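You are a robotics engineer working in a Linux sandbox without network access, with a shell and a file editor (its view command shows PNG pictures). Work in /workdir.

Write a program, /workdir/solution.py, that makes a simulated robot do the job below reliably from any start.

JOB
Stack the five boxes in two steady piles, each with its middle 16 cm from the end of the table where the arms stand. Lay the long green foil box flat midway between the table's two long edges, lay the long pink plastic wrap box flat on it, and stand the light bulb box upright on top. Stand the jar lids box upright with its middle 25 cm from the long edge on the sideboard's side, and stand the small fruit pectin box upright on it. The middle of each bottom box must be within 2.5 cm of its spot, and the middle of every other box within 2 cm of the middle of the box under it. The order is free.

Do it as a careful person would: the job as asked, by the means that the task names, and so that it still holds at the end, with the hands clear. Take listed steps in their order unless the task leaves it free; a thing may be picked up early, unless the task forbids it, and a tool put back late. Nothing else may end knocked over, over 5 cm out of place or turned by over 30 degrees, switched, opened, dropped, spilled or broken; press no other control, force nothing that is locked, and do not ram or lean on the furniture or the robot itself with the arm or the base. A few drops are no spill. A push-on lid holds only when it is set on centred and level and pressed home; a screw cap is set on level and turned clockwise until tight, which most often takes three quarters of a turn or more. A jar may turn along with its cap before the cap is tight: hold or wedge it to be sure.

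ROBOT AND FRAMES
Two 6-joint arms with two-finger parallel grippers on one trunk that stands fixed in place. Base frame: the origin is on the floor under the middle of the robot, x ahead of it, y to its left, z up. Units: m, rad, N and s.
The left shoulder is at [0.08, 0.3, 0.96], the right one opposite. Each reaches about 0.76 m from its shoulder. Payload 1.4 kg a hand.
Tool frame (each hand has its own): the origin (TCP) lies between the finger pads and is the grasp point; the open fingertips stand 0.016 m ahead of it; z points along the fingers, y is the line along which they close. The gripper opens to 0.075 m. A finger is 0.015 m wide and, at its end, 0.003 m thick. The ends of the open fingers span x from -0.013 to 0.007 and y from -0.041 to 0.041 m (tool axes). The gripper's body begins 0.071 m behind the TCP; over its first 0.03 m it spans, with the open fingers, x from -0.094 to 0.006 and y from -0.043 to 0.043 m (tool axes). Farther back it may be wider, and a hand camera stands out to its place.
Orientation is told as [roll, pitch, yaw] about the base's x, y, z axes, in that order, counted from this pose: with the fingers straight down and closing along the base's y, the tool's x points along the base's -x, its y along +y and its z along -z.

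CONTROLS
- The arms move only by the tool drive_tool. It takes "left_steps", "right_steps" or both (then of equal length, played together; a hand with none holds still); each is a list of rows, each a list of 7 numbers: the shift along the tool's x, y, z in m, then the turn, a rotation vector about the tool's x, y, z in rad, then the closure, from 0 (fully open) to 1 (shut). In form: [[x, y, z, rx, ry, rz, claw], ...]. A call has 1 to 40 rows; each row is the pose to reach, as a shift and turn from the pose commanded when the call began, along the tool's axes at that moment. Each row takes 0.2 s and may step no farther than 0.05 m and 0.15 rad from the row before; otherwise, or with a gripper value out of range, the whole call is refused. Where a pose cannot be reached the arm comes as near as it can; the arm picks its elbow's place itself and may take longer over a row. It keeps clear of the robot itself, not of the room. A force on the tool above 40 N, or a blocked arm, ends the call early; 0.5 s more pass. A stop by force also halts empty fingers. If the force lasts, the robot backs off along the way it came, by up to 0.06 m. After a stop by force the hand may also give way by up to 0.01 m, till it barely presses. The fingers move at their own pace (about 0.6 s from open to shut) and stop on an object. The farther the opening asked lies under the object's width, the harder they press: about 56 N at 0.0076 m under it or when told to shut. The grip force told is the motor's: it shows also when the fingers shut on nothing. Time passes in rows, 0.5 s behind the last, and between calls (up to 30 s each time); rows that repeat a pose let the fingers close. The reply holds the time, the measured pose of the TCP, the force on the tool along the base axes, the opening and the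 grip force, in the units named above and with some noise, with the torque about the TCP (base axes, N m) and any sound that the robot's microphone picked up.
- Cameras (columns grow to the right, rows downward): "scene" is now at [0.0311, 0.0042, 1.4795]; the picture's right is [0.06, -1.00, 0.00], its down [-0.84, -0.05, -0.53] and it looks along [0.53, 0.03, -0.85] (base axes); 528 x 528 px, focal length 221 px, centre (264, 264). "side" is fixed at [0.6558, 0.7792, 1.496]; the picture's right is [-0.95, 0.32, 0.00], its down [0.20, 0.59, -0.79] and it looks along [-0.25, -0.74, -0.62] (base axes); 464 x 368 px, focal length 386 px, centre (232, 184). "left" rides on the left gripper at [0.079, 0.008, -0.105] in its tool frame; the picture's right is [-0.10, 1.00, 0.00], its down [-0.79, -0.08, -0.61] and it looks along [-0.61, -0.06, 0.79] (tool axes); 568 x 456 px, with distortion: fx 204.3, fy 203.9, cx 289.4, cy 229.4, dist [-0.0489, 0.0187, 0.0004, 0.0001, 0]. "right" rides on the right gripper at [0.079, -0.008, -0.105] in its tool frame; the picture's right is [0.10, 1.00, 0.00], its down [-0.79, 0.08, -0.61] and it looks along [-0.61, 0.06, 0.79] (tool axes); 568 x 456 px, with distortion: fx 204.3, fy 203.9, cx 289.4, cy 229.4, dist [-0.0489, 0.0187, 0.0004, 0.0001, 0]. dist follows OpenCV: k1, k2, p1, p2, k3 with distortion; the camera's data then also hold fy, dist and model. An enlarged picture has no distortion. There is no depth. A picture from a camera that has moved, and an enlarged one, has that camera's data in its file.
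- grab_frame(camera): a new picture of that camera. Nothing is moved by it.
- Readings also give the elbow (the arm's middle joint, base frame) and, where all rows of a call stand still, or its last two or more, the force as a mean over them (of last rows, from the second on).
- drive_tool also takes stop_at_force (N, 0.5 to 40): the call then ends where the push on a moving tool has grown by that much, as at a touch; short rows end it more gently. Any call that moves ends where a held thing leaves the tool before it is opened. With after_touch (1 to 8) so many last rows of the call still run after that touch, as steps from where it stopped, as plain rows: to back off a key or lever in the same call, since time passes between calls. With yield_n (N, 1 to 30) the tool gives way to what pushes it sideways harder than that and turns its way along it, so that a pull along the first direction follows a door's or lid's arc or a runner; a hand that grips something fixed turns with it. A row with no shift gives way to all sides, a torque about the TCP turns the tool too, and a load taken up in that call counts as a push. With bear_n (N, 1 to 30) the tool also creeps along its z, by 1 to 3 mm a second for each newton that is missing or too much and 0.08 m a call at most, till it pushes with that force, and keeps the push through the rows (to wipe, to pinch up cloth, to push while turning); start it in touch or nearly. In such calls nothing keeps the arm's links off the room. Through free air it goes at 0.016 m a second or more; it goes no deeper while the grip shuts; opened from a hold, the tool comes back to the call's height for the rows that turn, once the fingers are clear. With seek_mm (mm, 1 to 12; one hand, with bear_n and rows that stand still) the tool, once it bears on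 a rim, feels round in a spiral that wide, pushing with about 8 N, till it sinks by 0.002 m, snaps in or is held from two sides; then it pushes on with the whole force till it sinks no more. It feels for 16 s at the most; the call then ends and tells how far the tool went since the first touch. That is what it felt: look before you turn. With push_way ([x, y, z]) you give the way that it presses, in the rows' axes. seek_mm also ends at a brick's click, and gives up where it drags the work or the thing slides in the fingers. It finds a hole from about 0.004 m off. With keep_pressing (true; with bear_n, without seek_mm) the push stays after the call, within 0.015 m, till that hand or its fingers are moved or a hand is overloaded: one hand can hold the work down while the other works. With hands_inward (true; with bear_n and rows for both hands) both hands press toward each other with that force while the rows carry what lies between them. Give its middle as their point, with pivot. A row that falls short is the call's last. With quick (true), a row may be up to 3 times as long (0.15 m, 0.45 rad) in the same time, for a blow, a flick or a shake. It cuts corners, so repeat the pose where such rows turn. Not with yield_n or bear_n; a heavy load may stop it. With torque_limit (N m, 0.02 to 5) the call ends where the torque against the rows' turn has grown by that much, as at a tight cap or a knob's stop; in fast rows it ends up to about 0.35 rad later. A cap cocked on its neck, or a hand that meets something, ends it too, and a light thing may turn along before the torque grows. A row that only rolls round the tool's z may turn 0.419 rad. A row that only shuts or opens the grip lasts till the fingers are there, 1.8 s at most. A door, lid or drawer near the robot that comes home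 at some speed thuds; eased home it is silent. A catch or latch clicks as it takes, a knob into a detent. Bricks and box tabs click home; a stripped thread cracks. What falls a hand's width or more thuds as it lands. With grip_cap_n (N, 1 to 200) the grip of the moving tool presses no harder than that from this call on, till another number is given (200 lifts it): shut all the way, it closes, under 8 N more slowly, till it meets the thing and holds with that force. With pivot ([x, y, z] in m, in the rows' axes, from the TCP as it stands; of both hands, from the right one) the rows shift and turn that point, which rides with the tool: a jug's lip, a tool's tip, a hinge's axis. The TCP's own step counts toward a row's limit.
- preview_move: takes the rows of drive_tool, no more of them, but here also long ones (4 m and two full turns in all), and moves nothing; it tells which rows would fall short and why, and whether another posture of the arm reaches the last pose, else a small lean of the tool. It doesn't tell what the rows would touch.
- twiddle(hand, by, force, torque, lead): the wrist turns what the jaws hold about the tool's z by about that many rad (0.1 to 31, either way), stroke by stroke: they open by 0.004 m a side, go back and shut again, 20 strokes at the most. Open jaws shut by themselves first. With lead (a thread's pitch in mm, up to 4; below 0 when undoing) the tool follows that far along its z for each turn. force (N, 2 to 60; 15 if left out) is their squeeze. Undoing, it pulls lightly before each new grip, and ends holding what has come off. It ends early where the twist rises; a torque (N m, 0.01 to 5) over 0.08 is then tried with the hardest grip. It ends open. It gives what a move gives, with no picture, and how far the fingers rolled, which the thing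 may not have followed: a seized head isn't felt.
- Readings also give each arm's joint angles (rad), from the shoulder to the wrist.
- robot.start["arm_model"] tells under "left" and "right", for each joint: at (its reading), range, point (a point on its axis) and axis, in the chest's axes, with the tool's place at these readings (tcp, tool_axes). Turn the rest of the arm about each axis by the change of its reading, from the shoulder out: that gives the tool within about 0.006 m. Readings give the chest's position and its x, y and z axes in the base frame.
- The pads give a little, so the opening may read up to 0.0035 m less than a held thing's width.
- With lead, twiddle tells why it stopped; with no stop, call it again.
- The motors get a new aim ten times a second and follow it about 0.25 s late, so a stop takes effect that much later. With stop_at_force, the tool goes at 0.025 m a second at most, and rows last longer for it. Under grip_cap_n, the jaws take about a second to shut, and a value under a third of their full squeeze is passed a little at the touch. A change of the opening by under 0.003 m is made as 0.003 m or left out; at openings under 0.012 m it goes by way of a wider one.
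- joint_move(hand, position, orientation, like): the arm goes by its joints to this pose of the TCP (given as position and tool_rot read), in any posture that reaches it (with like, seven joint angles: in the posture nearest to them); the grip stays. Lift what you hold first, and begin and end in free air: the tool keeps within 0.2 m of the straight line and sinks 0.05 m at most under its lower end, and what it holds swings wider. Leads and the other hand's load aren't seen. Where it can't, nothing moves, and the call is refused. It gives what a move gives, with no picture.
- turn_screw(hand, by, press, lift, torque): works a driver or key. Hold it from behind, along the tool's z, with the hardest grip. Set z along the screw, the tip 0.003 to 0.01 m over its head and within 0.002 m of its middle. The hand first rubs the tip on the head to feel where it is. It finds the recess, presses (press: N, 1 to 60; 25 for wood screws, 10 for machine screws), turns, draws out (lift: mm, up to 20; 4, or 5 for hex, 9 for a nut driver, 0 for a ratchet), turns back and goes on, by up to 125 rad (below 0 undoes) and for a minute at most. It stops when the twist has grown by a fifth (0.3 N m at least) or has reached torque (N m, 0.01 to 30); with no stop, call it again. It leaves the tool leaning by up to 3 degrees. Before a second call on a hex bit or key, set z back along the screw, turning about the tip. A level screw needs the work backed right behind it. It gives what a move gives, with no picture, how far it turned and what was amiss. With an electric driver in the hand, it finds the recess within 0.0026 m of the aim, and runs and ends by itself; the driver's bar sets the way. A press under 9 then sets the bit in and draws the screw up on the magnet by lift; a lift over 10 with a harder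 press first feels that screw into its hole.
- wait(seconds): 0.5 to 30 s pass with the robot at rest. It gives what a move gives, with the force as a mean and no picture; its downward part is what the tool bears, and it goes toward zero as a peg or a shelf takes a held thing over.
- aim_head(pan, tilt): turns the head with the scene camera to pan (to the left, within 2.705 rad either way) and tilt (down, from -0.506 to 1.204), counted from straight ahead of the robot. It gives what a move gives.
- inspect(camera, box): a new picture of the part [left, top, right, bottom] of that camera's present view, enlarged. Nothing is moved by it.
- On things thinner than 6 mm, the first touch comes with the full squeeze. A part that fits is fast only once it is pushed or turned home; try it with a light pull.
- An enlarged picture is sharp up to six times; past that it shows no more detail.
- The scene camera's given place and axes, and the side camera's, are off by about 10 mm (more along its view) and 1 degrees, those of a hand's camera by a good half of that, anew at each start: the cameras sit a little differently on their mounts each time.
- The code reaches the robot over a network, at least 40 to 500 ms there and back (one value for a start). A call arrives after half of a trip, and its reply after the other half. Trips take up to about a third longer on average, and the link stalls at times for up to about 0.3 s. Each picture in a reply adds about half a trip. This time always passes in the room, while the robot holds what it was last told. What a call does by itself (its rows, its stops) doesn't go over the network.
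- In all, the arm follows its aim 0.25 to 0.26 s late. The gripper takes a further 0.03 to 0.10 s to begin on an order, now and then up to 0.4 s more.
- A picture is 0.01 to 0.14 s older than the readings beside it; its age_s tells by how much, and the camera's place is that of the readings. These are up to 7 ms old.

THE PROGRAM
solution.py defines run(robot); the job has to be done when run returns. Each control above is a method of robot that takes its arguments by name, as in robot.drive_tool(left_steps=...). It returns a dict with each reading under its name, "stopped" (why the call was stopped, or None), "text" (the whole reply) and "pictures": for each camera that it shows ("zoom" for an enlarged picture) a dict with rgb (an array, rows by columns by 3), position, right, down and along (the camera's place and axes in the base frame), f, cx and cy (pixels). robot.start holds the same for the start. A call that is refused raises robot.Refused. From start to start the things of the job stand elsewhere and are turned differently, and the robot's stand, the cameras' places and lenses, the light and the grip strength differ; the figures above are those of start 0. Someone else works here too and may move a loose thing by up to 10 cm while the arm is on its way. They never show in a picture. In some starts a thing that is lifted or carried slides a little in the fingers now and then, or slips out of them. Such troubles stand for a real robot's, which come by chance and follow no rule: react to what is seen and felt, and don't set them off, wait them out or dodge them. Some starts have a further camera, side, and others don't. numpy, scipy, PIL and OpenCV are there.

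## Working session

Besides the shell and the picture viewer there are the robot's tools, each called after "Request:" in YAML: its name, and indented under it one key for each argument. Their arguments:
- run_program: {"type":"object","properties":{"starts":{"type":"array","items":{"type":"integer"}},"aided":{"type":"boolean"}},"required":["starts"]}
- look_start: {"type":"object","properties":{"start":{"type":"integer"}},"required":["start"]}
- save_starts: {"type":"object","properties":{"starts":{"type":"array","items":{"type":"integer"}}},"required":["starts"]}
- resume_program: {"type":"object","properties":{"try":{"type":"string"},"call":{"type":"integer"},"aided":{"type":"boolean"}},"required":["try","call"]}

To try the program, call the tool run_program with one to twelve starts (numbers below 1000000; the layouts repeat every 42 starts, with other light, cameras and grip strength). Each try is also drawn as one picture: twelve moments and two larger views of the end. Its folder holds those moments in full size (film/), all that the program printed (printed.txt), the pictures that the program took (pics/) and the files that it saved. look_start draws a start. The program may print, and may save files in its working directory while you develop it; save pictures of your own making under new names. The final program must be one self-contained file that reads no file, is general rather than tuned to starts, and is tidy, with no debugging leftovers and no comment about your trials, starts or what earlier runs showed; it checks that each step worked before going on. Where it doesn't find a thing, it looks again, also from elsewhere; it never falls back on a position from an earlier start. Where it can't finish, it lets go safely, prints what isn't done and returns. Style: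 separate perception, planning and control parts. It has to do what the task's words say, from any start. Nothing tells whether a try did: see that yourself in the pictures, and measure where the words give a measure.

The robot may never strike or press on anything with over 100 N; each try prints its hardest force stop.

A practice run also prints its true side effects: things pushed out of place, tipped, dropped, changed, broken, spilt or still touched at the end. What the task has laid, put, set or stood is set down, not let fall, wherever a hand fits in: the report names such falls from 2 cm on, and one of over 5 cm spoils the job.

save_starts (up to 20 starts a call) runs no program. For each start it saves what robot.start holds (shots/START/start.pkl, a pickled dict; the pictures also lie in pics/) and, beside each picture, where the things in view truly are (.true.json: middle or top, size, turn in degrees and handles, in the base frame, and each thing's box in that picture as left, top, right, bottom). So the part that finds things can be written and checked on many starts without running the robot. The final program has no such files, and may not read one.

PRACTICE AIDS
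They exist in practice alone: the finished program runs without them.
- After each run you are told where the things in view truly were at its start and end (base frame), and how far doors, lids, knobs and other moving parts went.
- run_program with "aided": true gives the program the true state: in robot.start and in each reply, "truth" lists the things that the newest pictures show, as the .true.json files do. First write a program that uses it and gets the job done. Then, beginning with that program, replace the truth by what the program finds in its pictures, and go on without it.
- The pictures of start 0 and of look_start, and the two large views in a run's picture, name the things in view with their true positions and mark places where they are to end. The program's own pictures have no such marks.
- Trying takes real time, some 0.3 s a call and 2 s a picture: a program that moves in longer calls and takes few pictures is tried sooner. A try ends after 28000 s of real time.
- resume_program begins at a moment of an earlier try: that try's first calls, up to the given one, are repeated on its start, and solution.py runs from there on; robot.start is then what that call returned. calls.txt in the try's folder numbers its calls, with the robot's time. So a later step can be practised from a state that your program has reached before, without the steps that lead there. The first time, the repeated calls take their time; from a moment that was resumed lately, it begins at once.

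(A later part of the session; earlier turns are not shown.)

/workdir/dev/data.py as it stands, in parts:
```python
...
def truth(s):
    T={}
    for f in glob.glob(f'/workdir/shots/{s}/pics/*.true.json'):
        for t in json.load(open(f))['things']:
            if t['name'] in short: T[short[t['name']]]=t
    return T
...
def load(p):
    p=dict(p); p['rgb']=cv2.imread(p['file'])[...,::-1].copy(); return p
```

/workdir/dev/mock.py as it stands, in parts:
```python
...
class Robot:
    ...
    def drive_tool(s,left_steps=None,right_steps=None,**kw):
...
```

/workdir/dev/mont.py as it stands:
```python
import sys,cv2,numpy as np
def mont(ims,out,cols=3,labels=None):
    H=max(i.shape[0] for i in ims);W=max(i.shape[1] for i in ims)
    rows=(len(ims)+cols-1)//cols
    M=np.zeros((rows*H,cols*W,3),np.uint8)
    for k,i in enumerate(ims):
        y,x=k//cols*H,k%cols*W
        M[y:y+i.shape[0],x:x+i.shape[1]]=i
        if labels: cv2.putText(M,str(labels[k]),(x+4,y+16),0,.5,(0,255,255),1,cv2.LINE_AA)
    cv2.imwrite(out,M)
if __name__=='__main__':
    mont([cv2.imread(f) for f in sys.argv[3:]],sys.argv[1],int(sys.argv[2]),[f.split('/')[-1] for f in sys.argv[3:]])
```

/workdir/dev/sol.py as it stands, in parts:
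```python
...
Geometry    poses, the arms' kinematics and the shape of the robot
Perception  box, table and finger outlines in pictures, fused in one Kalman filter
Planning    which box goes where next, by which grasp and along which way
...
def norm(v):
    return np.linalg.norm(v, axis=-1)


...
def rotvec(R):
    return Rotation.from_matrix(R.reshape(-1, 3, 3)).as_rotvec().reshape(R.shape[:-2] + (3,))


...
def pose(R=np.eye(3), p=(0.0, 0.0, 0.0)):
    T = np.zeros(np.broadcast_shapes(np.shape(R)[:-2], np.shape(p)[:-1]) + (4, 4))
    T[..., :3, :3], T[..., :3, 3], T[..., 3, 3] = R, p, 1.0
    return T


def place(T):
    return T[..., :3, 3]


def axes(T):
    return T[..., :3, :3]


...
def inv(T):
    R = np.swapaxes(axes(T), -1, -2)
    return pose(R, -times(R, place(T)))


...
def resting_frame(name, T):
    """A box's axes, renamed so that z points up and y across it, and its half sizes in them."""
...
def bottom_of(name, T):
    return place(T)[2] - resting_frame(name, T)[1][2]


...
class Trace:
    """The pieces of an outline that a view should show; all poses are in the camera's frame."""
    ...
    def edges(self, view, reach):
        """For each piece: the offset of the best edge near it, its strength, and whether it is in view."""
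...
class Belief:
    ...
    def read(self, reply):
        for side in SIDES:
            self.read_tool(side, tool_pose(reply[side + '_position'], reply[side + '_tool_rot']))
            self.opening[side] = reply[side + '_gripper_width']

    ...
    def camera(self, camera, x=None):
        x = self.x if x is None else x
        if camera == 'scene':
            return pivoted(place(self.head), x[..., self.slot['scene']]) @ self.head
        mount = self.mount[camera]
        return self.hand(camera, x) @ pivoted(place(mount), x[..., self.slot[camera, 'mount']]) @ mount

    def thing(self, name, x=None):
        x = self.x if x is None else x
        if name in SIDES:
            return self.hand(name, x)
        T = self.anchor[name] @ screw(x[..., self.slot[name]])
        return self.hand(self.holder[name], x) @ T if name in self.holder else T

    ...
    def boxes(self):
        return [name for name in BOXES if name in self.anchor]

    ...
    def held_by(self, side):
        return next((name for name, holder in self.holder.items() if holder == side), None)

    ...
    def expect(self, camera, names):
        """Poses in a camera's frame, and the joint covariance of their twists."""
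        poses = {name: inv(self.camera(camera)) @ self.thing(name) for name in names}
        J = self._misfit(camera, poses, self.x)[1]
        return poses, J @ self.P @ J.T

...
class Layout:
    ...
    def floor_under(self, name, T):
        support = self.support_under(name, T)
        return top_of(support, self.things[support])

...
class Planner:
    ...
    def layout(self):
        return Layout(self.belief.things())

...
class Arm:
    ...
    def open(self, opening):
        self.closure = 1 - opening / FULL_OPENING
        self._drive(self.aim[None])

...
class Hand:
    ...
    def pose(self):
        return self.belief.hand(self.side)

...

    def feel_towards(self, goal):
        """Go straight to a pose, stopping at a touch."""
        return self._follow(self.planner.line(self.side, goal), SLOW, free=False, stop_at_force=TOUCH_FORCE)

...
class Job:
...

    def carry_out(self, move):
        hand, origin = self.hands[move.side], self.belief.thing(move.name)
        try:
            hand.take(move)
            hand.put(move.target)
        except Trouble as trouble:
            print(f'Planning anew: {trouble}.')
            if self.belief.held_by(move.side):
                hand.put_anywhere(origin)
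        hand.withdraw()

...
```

```bash
cd /workdir/dev; cat > grips.py <<'E'
import sys,data,numpy as np
for run in sys.argv[1:]:
    L=data.log(run); print(run); k=0
    for i,(n,kw,r) in enumerate(L):
        if isinstance(r,str): print(i,r[:200]); continue
        if 'grip_cap_n' in kw:
            h='left' if 'left_steps' in kw else 'right'; k+=1
            if k<9: print(i,h,r['t'],r[h+'_gripper_width'],r[h+'_gripper_force'],[x for x in r['text'].split('\n') if 'sound' in x.lower() or 'hear' in x.lower() or 'micro' in x.lower()])
        elif r.get('stopped'): print(i,'STOP',r['stopped'][:150])
        else:
            x=[x for x in r['text'].split('\n') if 'sound' in x.lower() or 'hear' in x.lower() or 'micro' in x.lower() or 'reach' in x]
            if x: print(i,x)
E
python grips.py 009_start0 009_start1 009_start2 009_start3
```

```text
009_start0
53 left 113.3 0.0488 43.6 []
92 left 174.4 0.0497 45.0 []
127 right 227.5 0.0333 37.3 []
164 right 286.5 0.0254 36.4 []
202 left 338.8 0.0562 38.6 ['heard: crack']
215 ['heard: thud']
009_start1
47 left 105.7 0.0486 49.4 []
105 left 197.2 0.0498 50.2 []
182 left 306.6 0.0486 50.0 []
220 left 361.4 0.0498 49.9 []
262 right 425.6 0.0331 50.6 []
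294 right 474.9 0.0247 50.2 []
328 left 522.4 0.0441 39.9 ['heard: crack']
345 left 550.9 0.0403 43.7 []
009_start2
66 left 134.9 0.0497 46.9 []
105 left 191.9 0.0488 45.0 []
140 left 244.9 0.0497 45.8 []
176 right 303.1 0.0339 42.4 []
207 right 351.1 0.0261 41.9 []
239 left 397.1 0.052 36.1 ['heard: crack']
257 left 425.2 0.0463 38.9 []
275 left 455.8 0.0454 39.4 []
009_start3
4 ['right hand out of reach, approached as far as the arm can: row 2 (row 2: joint 4 at its end (1 is at the shoulder); short by 0.006 m and 0.0 rad)']
54 left 123.8 0.0497 40.8 []
90 right 185.1 0.0489 40.3 []
127 left 248.4 0.0497 40.3 []
164 right 312.8 0.0336 39.1 []
232 right 420.6 0.0336 39.9 []
267 right 478.3 0.0267 39.7 []
300 left 530.9 0.0547 29.0 ['heard: crack']
323 left 572.8 0.0505 34.5 []
```

View /workdir/runs/009_start2/film.png

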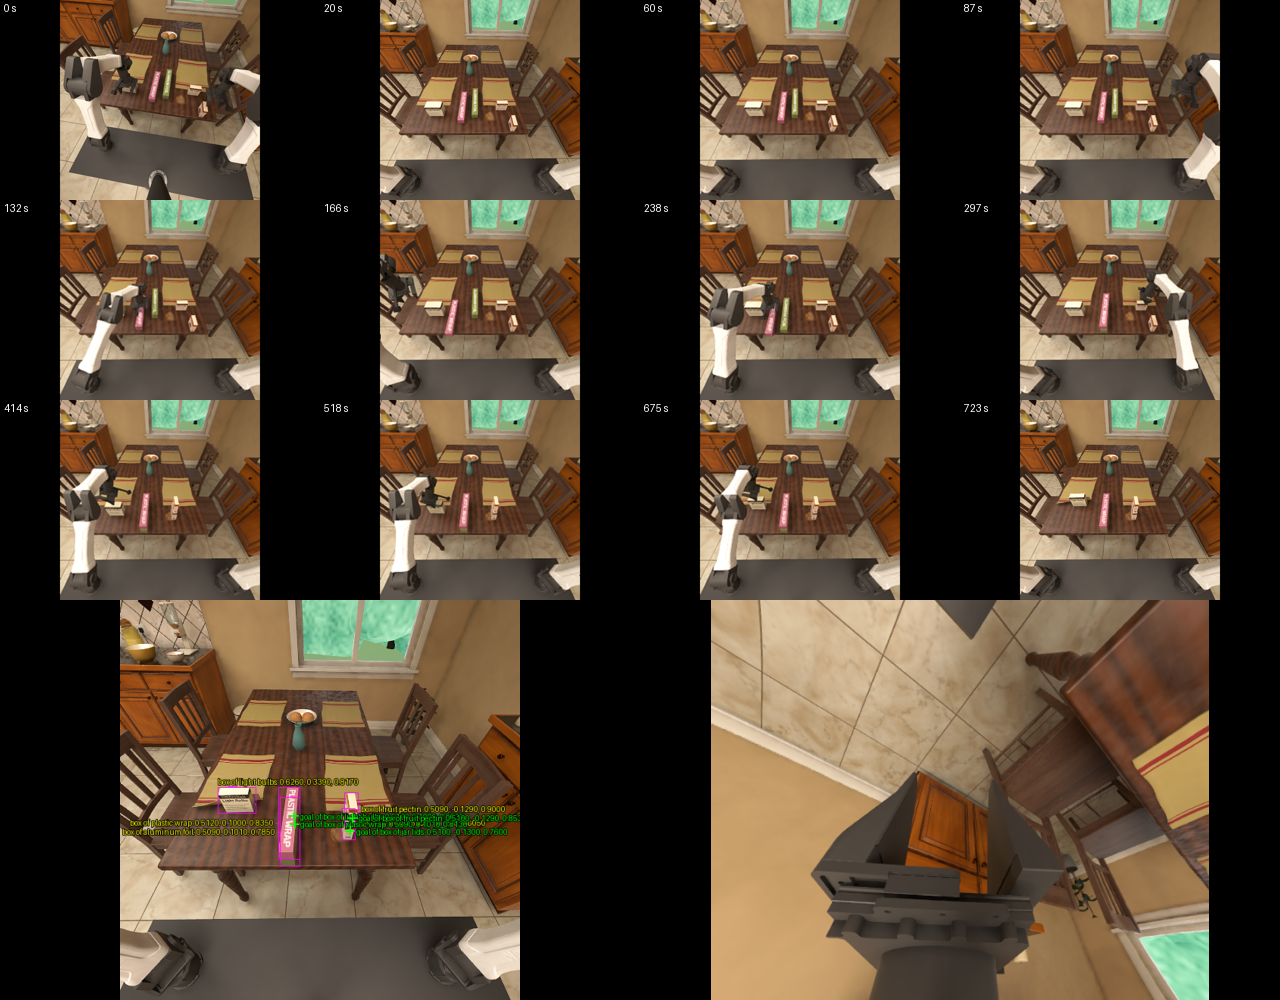

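```bash
cd /workdir; cat > solution.py <<'E'
def run(robot):
    for cap in (4,6,8,10,12,14,16,18,20,23,26,30,34):
        r=robot.drive_tool(left_steps=[[0,0,0,0,0,0,1]]*3,grip_cap_n=cap)
        print(cap,r['left_gripper_width'],r['left_gripper_force'],r.get('heard'),end=' | ')
E
```

```text
(no output)
```

Request:
resume_program:
  try: "009_start2"
  call: 238

```text
start 2: the program ran to its end; ended at 412 s after 13 calls; force stops 0; side effects: light bulbs broken; light bulbs is still touched; picture: runs/010_start2/film.png
truly, at the start (base frame, m): box of aluminum foil middle [0.636, 0.025, 0.785], turned 90.0 degrees; dining table top [1.2, 0.1, 0.76], turned 90.0 degrees; box of plastic wrap middle [0.587, 0.129, 0.785], turned 90.0 degrees; box of light bulbs middle [0.531, 0.341, 0.817], turned 90.0 degrees; box of jar lids middle [0.577, -0.202, 0.805], turned 90.0 degrees; box of fruit pectin middle [0.403, -0.258, 0.81], turned 180.0 degrees; woven placemat middle [0.819, -0.2, 0.762], its own corners [[1.034, -0.358, 0.763], [1.037, -0.057, 0.763], [0.614, -0.049, 0.762], [0.611, -0.349, 0.763]], 100% lying open
truly, at the end (base frame, m): box of aluminum foil middle [0.509, 0.101, 0.785], turned 90.0 degrees; box of plastic wrap middle [0.512, 0.1, 0.835], turned 90.0 degrees; box of light bulbs middle [0.531, 0.341, 0.818], turned 90.0 degrees; box of jar lids middle [0.51, -0.129, 0.805], turned 0.0 degrees; box of fruit pectin middle [0.509, -0.129, 0.9], turned -179.0 degrees; woven placemat middle [0.819, 0.4, 0.762], its own corners [[1.034, 0.242, 0.762], [1.037, 0.542, 0.762], [0.614, 0.551, 0.762], [0.611, 0.251, 0.764]], 100% lying open
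4 0.0614 6.9 None | 6 0.0614 6.9 None | 8 0.0614 6.9 None | 10 0.0614 6.8 None | 12 0.0611 9.2 None | 14 0.0607 13.4 None | 16 0.0607 13.4 None | 18 0.0605 18.8 None | 20 0.0605 18.8 None | 23 0.0595 21.0 None | 26 0.0582 22.9 None | 30 0.0556 28.3 crack | 34 0.0549 26.8 None |
```

```bash
cd /workdir/dev; cat > replay.py <<'E'
"""replay.py RUN [from to] [-i call,call]  re-runs the program on a logged try and prints beliefs against truth"""
import sys,importlib,os,numpy as np,cv2,data
from mont import mont
sys.path.insert(0,'/workdir/dev/vers')
np.set_printoptions(precision=0,suppress=True,linewidth=220)
class End(Exception): pass
class Replay:
    class Refused(Exception): pass
    def __init__(s,run,last):
        s.L=data.log(run); s.i=0; s.last=last; s.start=s.fill(s.L[0][2]); s.truth={}; s.div=False
    def fill(s,r):
        r=dict(r); r['pictures']={c:data.load(p) for c,p in r['pictures'].items()}; return r
    def __getattr__(s,name):
        def call(**kw):
            s.i+=1
            if s.i>=len(s.L) or s.i>s.last: raise End
            n,k,r=s.L[s.i]
            if n!=name: print('DIVERGED',s.i,n,name); raise End
            if isinstance(r,str): raise s.Refused(r)
            if r['pictures']: s.truth={data.short[t['name']]:t for t in r.get('truth',[]) if t['name'] in data.short}
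            if r.get('stopped') or r.get('heard'): print(s.i,'STOP',(r['stopped'] or '')[:110],r.get('heard'))
            return s.fill(r)
        return call
def draw(S,v,poses,scale=1):
    im=cv2.resize(np.clip(v.rgb[...,::-1],0,255).astype(np.uint8),None,fx=scale,fy=scale,interpolation=cv2.INTER_CUBIC)
    im[cv2.resize(v.valid,None,fx=scale,fy=scale)<.5,0]=140
    for n in poses:
        t=S.Trace(v,n,poses); d,s,seen=t.edges(v,2)
        for p,a,b,c in zip(t.pixels,d,s,seen):
            if np.abs(p).max()<2000: cv2.circle(im,tuple(int(v) for v in ((p+.5)*scale-.5)*8),11,(0,255,0) if b>0 and abs(a)<1.5 else (0,0,255) if c else (255,255,0),-1,cv2.LINE_AA,3)
    return im
def replay(run,first=0,last=10**6,show=(),module=None,quiet=False,hook=None):
    f=f'/workdir/runs/{run}/sol_used.txt'
    S=importlib.import_module(module or open(f).read().strip()); R=Replay(run,last); ims=[]; labels=[]; saved=[]
    def patch(cls,name,fn):
        old=getattr(cls,name); saved.append((cls,name,old)); setattr(cls,name,lambda *a,**k: fn(old,*a,**k))
    def observe(old,e,view,*a,**k):
        pre=e.belief.expect(view.camera,e.belief.boxes())[0] if R.i in show and e.belief.boxes() else None
        sg=old(e,view,*a,**k); b=e.belief
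        if hook: hook(S,R,e,view,sg)
        if R.i>=first and not quiet:
            o=[]
            for n,x in sg.items():
                if x.seen>40:
                    t=R.truth.get(n); T=b.thing(n); s=f"{n[0]}{'*' if n in b.holder else ''}{x.seen:.0f}/{x.share*100:.0f}"
                    if t and n!='table' and (n in b.holder or not x.good): s+=f"{(S.place(T)-t['centre'])*1000}t{np.degrees(np.arccos(min(1,T[2,2]))):.0f}/{t.get('tilt')}"
                    o.append(s)
            print(R.i,view.camera[0],' '.join(o))
        if R.i in show:
            ims.append(draw(S,view,{n:x.fitted for n,x in sg.items()} or pre or {})); labels.append(R.i)
        return sg
    patch(S.Eyes,'observe',observe)
    def carry(old,j,m):
        if R.i>=first and not quiet:
            T=j.belief.thing(m.name); G=S.inv(S.resting_frame(m.name,T)[0])@m.grasp
            print(f'== {R.i} {m.name} {m.side} tilt {np.degrees(np.arccos(-G[2,2])):.0f} off {G[0,3]*1000:.0f} open {m.opening*1000:.0f} cost {m.cost:.1f} from {S.place(T)*1000} to {S.place(m.target)*1000}')
        return old(j,m)
    patch(S.Job,'carry_out',carry)
    def feel(old,h,goal,*a,**k):
        r=old(h,goal,*a,**k)
        if R.i>=first and not quiet:
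            n=h.belief.held_by(h.side); T=h.pose(); s=f'{R.i} feel miss {(S.place(T)-S.place(goal))*1000} {np.degrees(S.norm(S.rotvec(S.axes(T)@S.axes(goal).T))):.1f}deg F {np.array(R.L[R.i][2][h.side+"_ft_force"])}'
            if n: U=h.belief.thing(n); s+=f' gap {(S.bottom_of(n,U)-h.planner.layout().floor_under(n,U))*1000:.1f}'
            print(s)
        return r
    patch(S.Hand,'feel_towards',feel)
    def find(old,e,view,names,*a,**k):
        r=old(e,view,names,*a,**k)
        if names and R.i>=first and not quiet: print(R.i,'find',view.camera,list(names),a,list(k),'->',{n:S.place(e.belief.thing(n))*1000 for n in r})
        return r
    patch(S.Eyes,'find',find)
    try: S.run(R)
    except End: pass
    for c,n,o in saved: setattr(c,n,o)
    if ims: mont(ims,'/workdir/v/m.png',min(3,len(ims)),labels)
if __name__=='__main__':
    a=sys.argv[1:]; show=(); module=None
    if '-i' in a: k=a.index('-i'); show=[int(x) for x in a[k+1].split(',')]; del a[k:k+2]
    if '-m' in a: k=a.index('-m'); module=a[k+1]; del a[k:k+2]
    replay(a[0],*map(int,a[1:]),show=show,module=module)
E
export OMP_NUM_THREADS=1 OPENBLAS_NUM_THREADS=1; python replay.py 009_start1 36 262
```

```text
39 l f501/100 p495/97 w470/97 l468/96
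43 l f512/100 p228/60 w380/67 l503/98
43 s f110/100 p464/98 w65/46[ 1. 22.  0.]t0/0 l499/97
45 feel miss [ 2. -0.  2.] 0.1deg F [-5.  3.  1.]
46 l f397/95 w266/46[ 1. 22.  0.]t0/0 l673/89
52 l p49/100 w377/69 l736/97 f*342/100[ 3. 23. -0.]t1/1
52 s p458/98 w84/39[ 1. 22.  0.]t0/0 l493/100 f*112/100[ 4. 23. -0.]t1/1
55 l w193/97 l222/88 f*342/100[ 2. 22. -1.]t0/0
55 s w243/66 l168/97 f*228/97[ 3. 22. -1.]t0/0
59 l w181/95 l179/100 f*341/100[ 2. 23. -1.]t1/1
61 feel miss [-0. -1.  5.] 0.3deg F [0. 2. 3.] gap 1.8
63 l w347/46[ 1. 22.  0.]t0/0 l161/100 f*341/100[ 3. 21. -1.]t0/0
63 s w230/56 l171/97 f*228/93[ 3. 22. -1.]t0/0
65 l w174/21[ 1. 22. -0.]t0/0 l162/100 f371/81
70 s t1214/75 p209/97 b324/90 w261/83 l225/89 f221/69
71 s w843/52[ 1. 22. -0.]t0/0 f840/96
== 71 wrap left tilt 10 off 0 open 64 cost 0.4 from [508. 197. 785.] to [513. 122. 834.]
75 l b411/65 w550/100 l230/100 f540/68
78 l b233/29[-2. 21.  0.]t1/0 w560/100 l104/100 f557/64
78 s w292/39[ 1. 22.  0.]t0/0 f590/82
78 find scene ['bulbs'] () ['near'] -> {}
82 feel miss [ 0. -1.  2.] 0.3deg F [-0. -1.  2.]
83 l b57/12[-2. 21.  0.]t1/0 w421/34[ 1. 22.  0.]t0/0 f425/51[ 3. 22. -1.]t0/0
85 l b69/10[-2. 21.  0.]t1/0 w427/34[ 1. 22.  0.]t0/0 f423/50[ 3. 22. -1.]t0/0
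85 s w251/40[ 1. 22.  0.]t0/0 f479/86
85 find scene ['wrap'] () ['near'] -> {'wrap': array([531., 208., 785.])}
Planning anew: the wrap box is not where it was.
90 s t1218/77 p210/92 b325/90 l226/88 f248/59 w255/54[24. 33.  0.]t0/0
91 s b464/98 f855/94 w840/42[24. 34.  0.]t0/0
91 find scene ['wrap'] (False,) [] -> {'wrap': array([508., 197., 785.])}
92 s b455/100 f840/96 w843/52[ 1. 22.  0.]t0/0
== 92 wrap left tilt 10 off 0 open 64 cost 0.4 from [508. 197. 785.] to [513. 122. 834.]
96 l b409/66 l212/100 f538/68 w552/100
99 l b227/29[-2. 21. -0.]t1/0 l113/100 f551/2[  9. 106.  -1.]t0/0 w557/100
99 s f590/2[  8. 106.  -1.]t0/0 w292/98
99 find scene ['foil'] () ['near'] -> {'foil': array([506.,  38., 785.])}
99 find scene ['bulbs'] () ['near'] -> {}
101 feel miss [-1.  1. -1.] 0.4deg F [-3.  1.  2.]
102 l b69/10[-2. 21.  0.]t1/0 w426/34[ 1. 22.  0.]t0/0 f394/97
104 l b68/10[-2. 21.  0.]t1/0 w426/34[ 1. 22.  0.]t0/0 f394/97
104 s w242/100 f597/100
109 l b131/6[-2. 21.  0.]t1/0 f446/65 w*371/15[ 1. 22.  1.]t1/0
109 s f586/100 w*242/100[ 1. 22.  1.]t0/0
109 find scene ['bulbs'] () ['near'] -> {}
112 l l179/95 f436/86 w*370/15[ 1. 22. -0.]t0/0
112 s b53/13[-2. 21.  0.]t1/0 l168/100 f582/100 w*245/64[ 2. 22.  0.]t0/0
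114 l l159/94 f414/90 w*370/15[ 2. 22.  1.]t0/1
116 l l159/94 f420/87 w*370/15[ 2. 22.  0.]t0/1
116 s b70/17[-2. 21.  0.]t1/0 l154/100 f589/100 w*244/48[ 2. 22.  0.]t0/1
120 feel miss [ 2. -1.  8.] 0.5deg F [-0.  1.  2.] gap 4.7
122 l l141/100 f391/81 w*370/15[ 2. 22.  1.]t1/0
122 s b70/17[-2. 21.  0.]t1/0 l171/100 f538/100 w*239/67[ 2. 22.  2.]t1/0
123 feel miss [ 2. -0.  9.] 0.8deg F [-3.  2.  1.] gap 5.7
125 l l141/100 f393/76 w*370/15[ 2. 23.  3.]t1/0
125 s b70/17[-2. 21.  0.]t1/0 l171/100 f563/100 w*244/55[ 2. 23.  2.]t1/0
126 feel miss [3. 0. 8.] 0.9deg F [-13.   5.   2.] gap 5.2
128 l l141/100 f395/72 w*370/15[ 3. 23.  3.]t1/0
128 s b65/26[-2. 21.  0.]t1/0 l171/100 f593/100 w*244/53[ 3. 23.  3.]t1/0
130 l l141/100 f394/77 w*370/15[ 2. 22.  3.]t1/0
130 s b65/18[-2. 21.  0.]t1/0 l171/100 f559/100 w*244/46[ 2. 22.  3.]t1/0
Planning anew: the wrap box does not come down.
133 l b122/6[-2. 21.  0.]t1/0 f455/79 w*371/15[ 2. 23.  1.]t0/1
133 s f589/100 w*247/100[ 3. 23. -2.]t1/1
133 find scene ['bulbs'] () ['near'] -> {}
135 l b103/7[-2. 21.  0.]t1/0 f438/83 w*371/15[ 3. 23. -1.]t0/1
137 l b104/7[-2. 21.  0.]t1/0 f438/94 w*371/15[ 3. 23. -1.]t0/1
137 s f593/100 w*247/100[ 2. 23. -2.]t1/1
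137 find scene ['bulbs'] () ['near'] -> {}
141 feel miss [1. 0. 5.] 0.5deg F [-4.  1. -0.] gap 1.7
143 l b78/9[-2. 21.  0.]t1/0 f418/95 w*371/15[ 2. 21. -4.]t1/1
143 s f597/100 w*242/97[ 1. 21. -2.]t0/1
144 feel miss [0. 0. 6.] 0.3deg F [-0.  0.  1.] gap 3.1
146 l b77/9[-2. 21.  0.]t1/0 f417/95 w*370/15[ 2. 22. -2.]t0/0
146 s f597/100 w*242/97[ 2. 22. -2.]t0/0
147 feel miss [-0. -0.  6.] 0.2deg F [-7.  2. -1.] gap 2.7
149 l b68/11[-2. 21.  0.]t1/0 f413/97 w*370/15[ 2. 22. -3.]t0/0
149 s f597/100 w*242/97[ 1. 22. -1.]t0/0
Setting aside: the wrap box does not come down.
152 l b336/21[-2. 21.  0.]t1/0 f428/56 w*370/15[ 1. 23.  0.]t0/0
152 s b90/21[-2. 21.  0.]t1/0 f579/100 w*260/97[ 1. 22. -2.]t0/0
152 find scene ['bulbs'] () ['near'] -> {}
155 l b326/43[-2. 21.  0.]t1/0 f439/54[ 3. 22. -1.]t0/0 w*373/15[ 1. 21. -2.]t0/0
157 l b326/50[-2. 21.  0.]t1/0 f435/51[ 3. 22. -1.]t0/0 w*373/15[ 1. 21. -2.]t0/0
157 s b87/29[-2. 21.  0.]t1/0 f582/100 w*280/10[-23.  21.  -1.]t2/0
159 feel miss [ 1. -2.  6.] 0.3deg F [-2.  1.  2.] gap 3.3
161 l b300/40[-2. 21.  0.]t1/0 f408/49[ 3. 22. -1.]t0/0 w*373/15[ 0. 21. -1.]t0/0
161 s b72/27[-2. 21.  0.]t1/0 f586/100 w*279/24[-19.  20.  -2.]t1/0
161 find scene ['bulbs'] () ['near'] -> {}
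162 feel miss [ 0. -0.  9.] 0.4deg F [-6.  2.  4.] gap 6.2
164 l b305/39[-2. 21.  0.]t1/0 f422/44[ 3. 22. -1.]t0/0 w*370/15[-0. 22.  3.]t0/0
164 s b76/25[-2. 21.  0.]t1/0 f586/100 w*278/24[-18.  22.  -2.]t2/0
164 find scene ['bulbs'] () ['near'] -> {}
166 l b291/17[-2. 21.  0.]t1/0 f341/27[ 3. 22. -1.]t0/0 w422/43[ 0. 22. -4.]t0/0
171 s t1191/76 p209/97 b324/90 l224/87 f263/100 w268/94
172 s b701/100 f370/100 w861/98
== 172 foil left tilt 15 off 0 open 70 cost 0.1 from [507.  38. 784.] to [512. 122. 785.]
176 l p213/100 l525/100 f524/100 w456/95
179 l p59/72 l644/100 f542/100 w398/84
179 s p390/98 l505/97 f214/100 w42/100
180 feel miss [ 1. -2.  2.] 0.5deg F [-9.  5.  0.]
181 l l535/95 f424/94 w286/54[ 1. 22. -2.]t0/0
187 l l567/100 w325/83 f*355/100[ 3. 21. -2.]t0/1
187 s p405/98 l496/98 f*199/100[ 4. 22. -2.]t0/1
190 l l204/88 w410/82 f*354/100[ 2. 22. -2.]t0/1
190 s l169/100 w307/91 f*240/97[ 3. 22. -2.]t0/1
194 l l180/96 w408/63 f*356/100[ 3. 21. -2.]t0/0
198 feel miss [ 3. -1.  5.] 0.6deg F [ 8. -4.  1.] gap 2.4
200 l l165/95 w383/55[ 1. 22. -2.]t0/0 f*355/100[ 3. 22. -2.]t0/0
200 s l171/100 w284/92 f*238/93[ 3. 22. -2.]t0/0
202 l l173/95 w328/77 f431/98
207 s t1194/74 p210/94 b325/90 l223/88 w269/91 f225/67
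208 s w861/87 f832/96
== 208 wrap left tilt 10 off 0 open 70 cost 0.1 from [483. 241. 783.] to [513. 120. 833.]
212 l b691/74 l159/95 w550/100 f516/100
215 l b511/63 l70/100 w557/100 f467/100
215 s b122/42[-2. 21. -1.]t1/0 w315/100 f582/88
216 feel miss [-1.  1. -1.] 0.1deg F [ 1. -1.  1.]
217 l b295/36[-2. 21. -1.]t1/0 w450/53[ 1. 21. -2.]t0/0 f402/98
219 l b295/36[-2. 21. -1.]t1/0 w450/43[ 1. 21. -2.]t0/0 f402/98
219 s b76/34[-2. 21. -1.]t1/0 w255/97 f579/94
219 find scene ['bulbs'] () ['near'] -> {}
224 l b344/26[-2. 21. -1.]t1/0 f462/96 w*370/15[ 1. 22. -1.]t1/1
224 s b90/28[-2. 21. -1.]t1/0 f572/87 w*279/30[-18.  22.  -2.]t3/1
224 find scene ['bulbs'] () ['near'] -> {}
227 l l346/100 w*372/15[ 2. 20. -3.]t0/1
227 s b98/22[-2. 21. -1.]t1/0 l233/97 f226/97 w*240/97[ 2. 21. -1.]t1/1
229 l l307/97 w*371/15[ 1. 21. -1.]t0/0
231 l l307/97 w*371/15[ 2. 22. -1.]t0/0
231 s b51/14[-2. 21. -1.]t1/0 l189/100 f215/97 w*245/77[ 2. 22. -0.]t0/0
235 feel miss [ 1. -1.  4.] 0.2deg F [ 4. -2.  1.] gap 1.0
237 l l268/100 w*375/15[ 2. 22. -0.]t0/0
237 s b81/26[-2. 21. -1.]t1/0 l217/97 f203/97 w*239/97[ 2. 21. -0.]t0/0
239 l l258/100 w437/62
244 s t1218/72 p210/94 b325/91 l223/90 f140/76 w270/56
245 s f446/90 w862/88
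== 245 lids right tilt 20 off 0 open 65 cost 0.5 from [ 565. -164.  804.] to [ 515. -108.  805.]
249 r p653/79 b95/69 l396/98 f81/79 w169/95
254 r p710/74 b104/63 l424/96 f81/81 w172/89
254 s p677/100 l610/96
258 feel miss [1. 1. 3.] 0.3deg F [ 1. -1.  1.]
259 r p590/83 b43/44[-2. 21. -1.]t1/0 l487/92 w174/64
260 feel miss [ 3. -1.  4.] 0.6deg F [-2. -0. -0.]
261 r p583/79 b62/32[-2. 21. -1.]t1/0 l489/87 w174/66
```

```bash
cd /workdir/dev; export OMP_NUM_THREADS=1 OPENBLAS_NUM_THREADS=1; python replay.py 009_start1 1000 226 -i 71,83,109,216,217,223,224 | head; python -c "
import cv2; print(cv2.imread('/workdir/v/m.png').shape)"
```

```text
Planning anew: the wrap box is not where it was.
DIVERGED 119 drive_tool grab_frame
(1056, 1704, 3)
```

View /workdir/v/m.png

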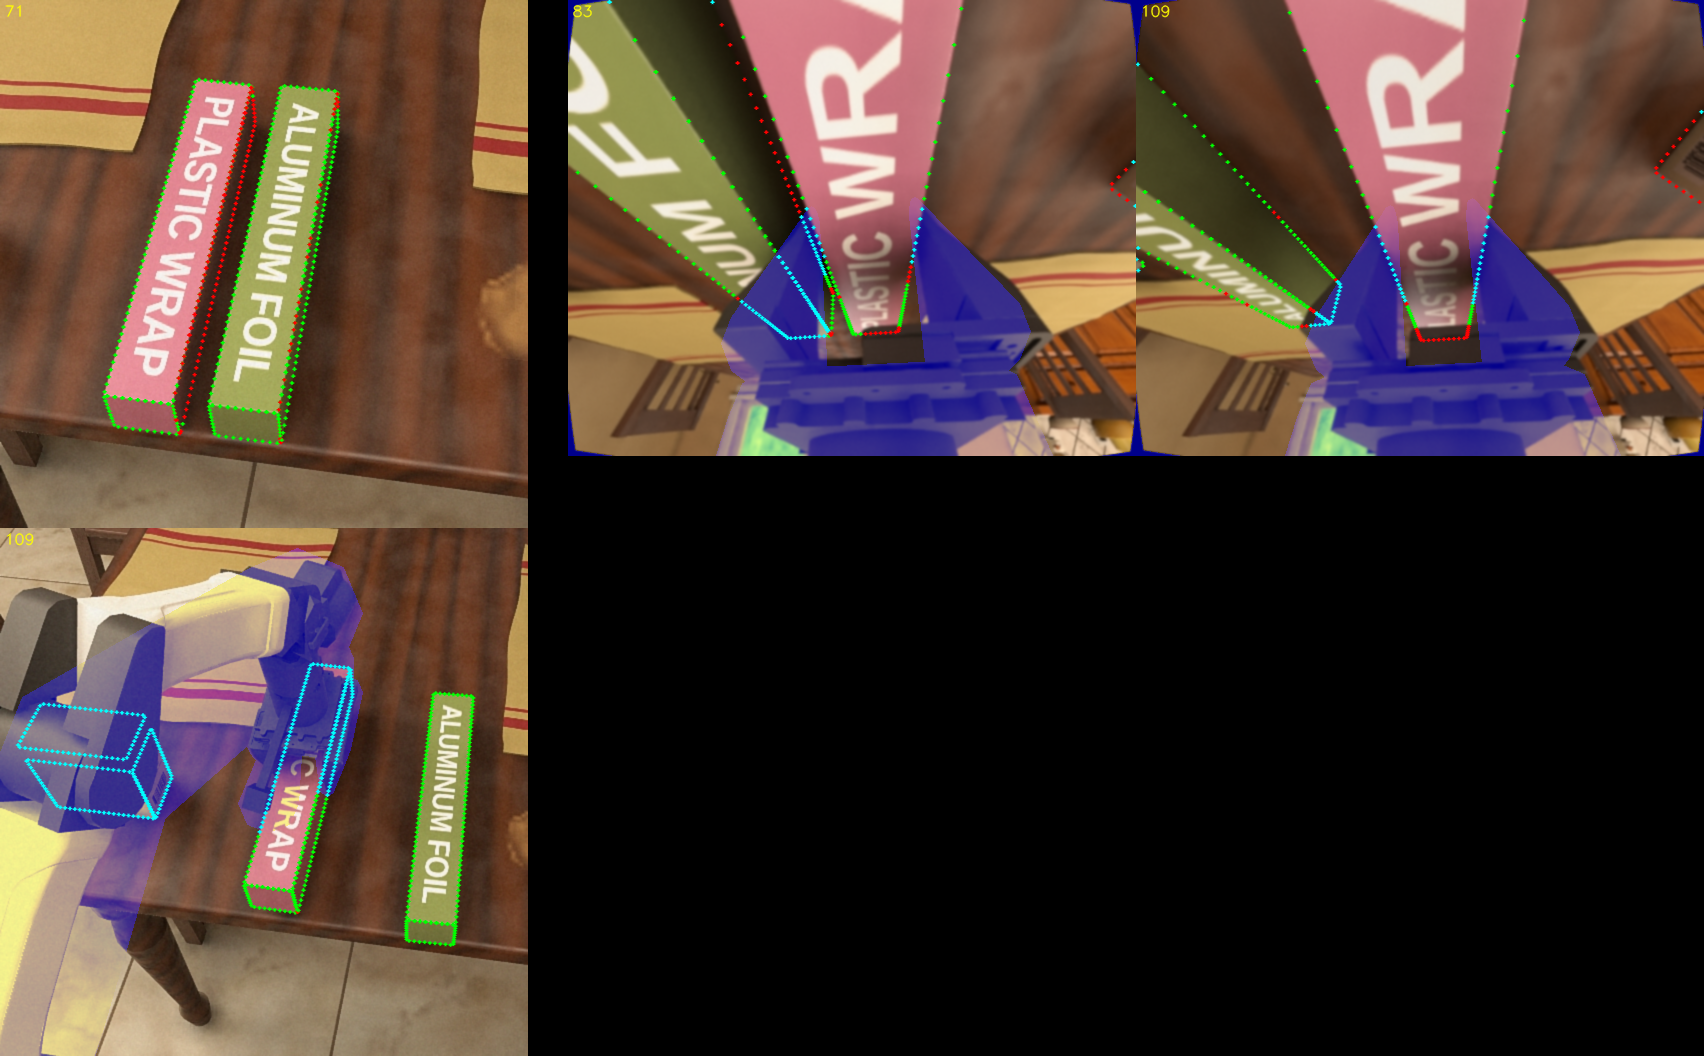

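```bash
cd /workdir/dev; export OMP_NUM_THREADS=1 OPENBLAS_NUM_THREADS=1; for s in 1 2 3 4; do PYTHONHASHSEED=$s python replay.py 009_start0 170 240 -i 187,190,193,195,196,197,199,201,206,207 > o1; grep -q DIVERGED o1 || break; done; cat o1
```

```text
170 r f236/91 w386/95 l275/100 p*344/90[  8. -14.  -2.]t3/1
170 s f246/65 w321/88 l411/98 p*118/66[  7. -14.  -2.]t3/1
173 r f243/91 w388/100 l360/90 p*342/88[  9. -15.  -1.]t0/2
177 feel miss [-0.  1.  6.] 0.1deg F [ 1. -0. -0.] gap 2.6
179 r f242/91 w387/90 l341/100 p*360/73[  7. -14.  -3.]t2/2
179 s f247/61 w321/87 l393/98 p*133/59[  7. -14.  -4.]t2/2
181 r f247/91 w374/90 l284/100 p493/73
186 s t1208/80 b323/91 f46/76 w165/100 l174/87 p209/87
187 s f460/75 w852/93
188 s l675/100 p805/69
== 188 bulbs left tilt 30 off 0 open 75 cost 1.2 from [532. 379. 817.] to [572.  87. 916.]
191 l b571/96
196 l b674/98
196 s b672/99
200 feel miss [0. 0. 1.] 0.3deg F [ 3. -1.  1.]
201 l b731/79
202 STOP  crack
Planning anew: the bulbs box slipped out of the fingers.
206 s t1208/79 f46/76 w165/100 l174/87 p208/88
207 s f456/82 w852/90
207 find scene ['bulbs'] (False,) [] -> {}
207 find scene ['bulbs'] (True,) [] -> {}
207 find scene ['bulbs'] (False,) [] -> {}
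208 find scene ['bulbs'] (False,) [] -> {}
208 find scene ['bulbs'] (True,) [] -> {}
208 find scene ['bulbs'] (False,) [] -> {}
209 find scene ['bulbs'] (False,) [] -> {}
209 find scene ['bulbs'] (True,) [] -> {}
209 find scene ['bulbs'] (False,) [] -> {}
210 find scene ['bulbs'] (False,) [] -> {}
210 find scene ['bulbs'] (True,) [] -> {}
210 find scene ['bulbs'] (False,) [] -> {}
212 find left ['bulbs'] (False,) [] -> {'bulbs': array([454., -11., 817.])}
== 214 bulbs left tilt 30 off 0 open 75 cost 1.0 from [454. -11. 817.] to [572.  88. 916.]
215 STOP  thud
218 l f174/96 w337/97 l248/100 p205/86 b538/3[ 503. -194.  711.]t0/90
220 l f172/94 w339/95 l248/100 p205/90 b547/4[ 503. -194.  711.]t0/90
220 s f108/47[ 11. -14.  -1.]t1/0 l110/100 p165/24[  3. -13.  -2.]t1/0 b365/4[ 503. -194.  711.]t0/90
220 find scene ['bulbs'] () ['near'] -> {}
Planning anew: the bulbs box is not where it was.
224 s t1191/81 f44/81 w169/100 l174/84 p208/90 b339/4[ 503. -194.  711.]t0/90
225 s f451/77 w845/96 b1087/1[ 503. -194.  711.]t0/90
226 s f489/100 w711/100 l674/100 p430/59 b1314/1[ 503. -194.  711.]t0/90
226 find scene ['bulbs'] (False,) [] -> {}
226 find scene ['bulbs'] (True,) [] -> {}
226 find scene ['bulbs'] (False,) [] -> {}
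227 find scene ['bulbs'] (False,) [] -> {}
227 find scene ['bulbs'] (True,) [] -> {}
227 find scene ['bulbs'] (False,) [] -> {}
228 find scene ['bulbs'] (False,) [] -> {}
228 find scene ['bulbs'] (True,) [] -> {}
228 find scene ['bulbs'] (False,) [] -> {}
229 find scene ['bulbs'] (False,) [] -> {}
229 find scene ['bulbs'] (True,) [] -> {}
229 find scene ['bulbs'] (False,) [] -> {}
231 find left ['bulbs'] (False,) [] -> {}
231 find left ['bulbs'] (True,) [] -> {}
231 find left ['bulbs'] (False,) [] -> {}
233 find left ['bulbs'] (False,) [] -> {}
233 find left ['bulbs'] (True,) [] -> {}
233 find left ['bulbs'] (False,) [] -> {}
236 find left ['bulbs'] (False,) [] -> {}
236 find left ['bulbs'] (True,) [] -> {}
236 find left ['bulbs'] (False,) [] -> {}
```

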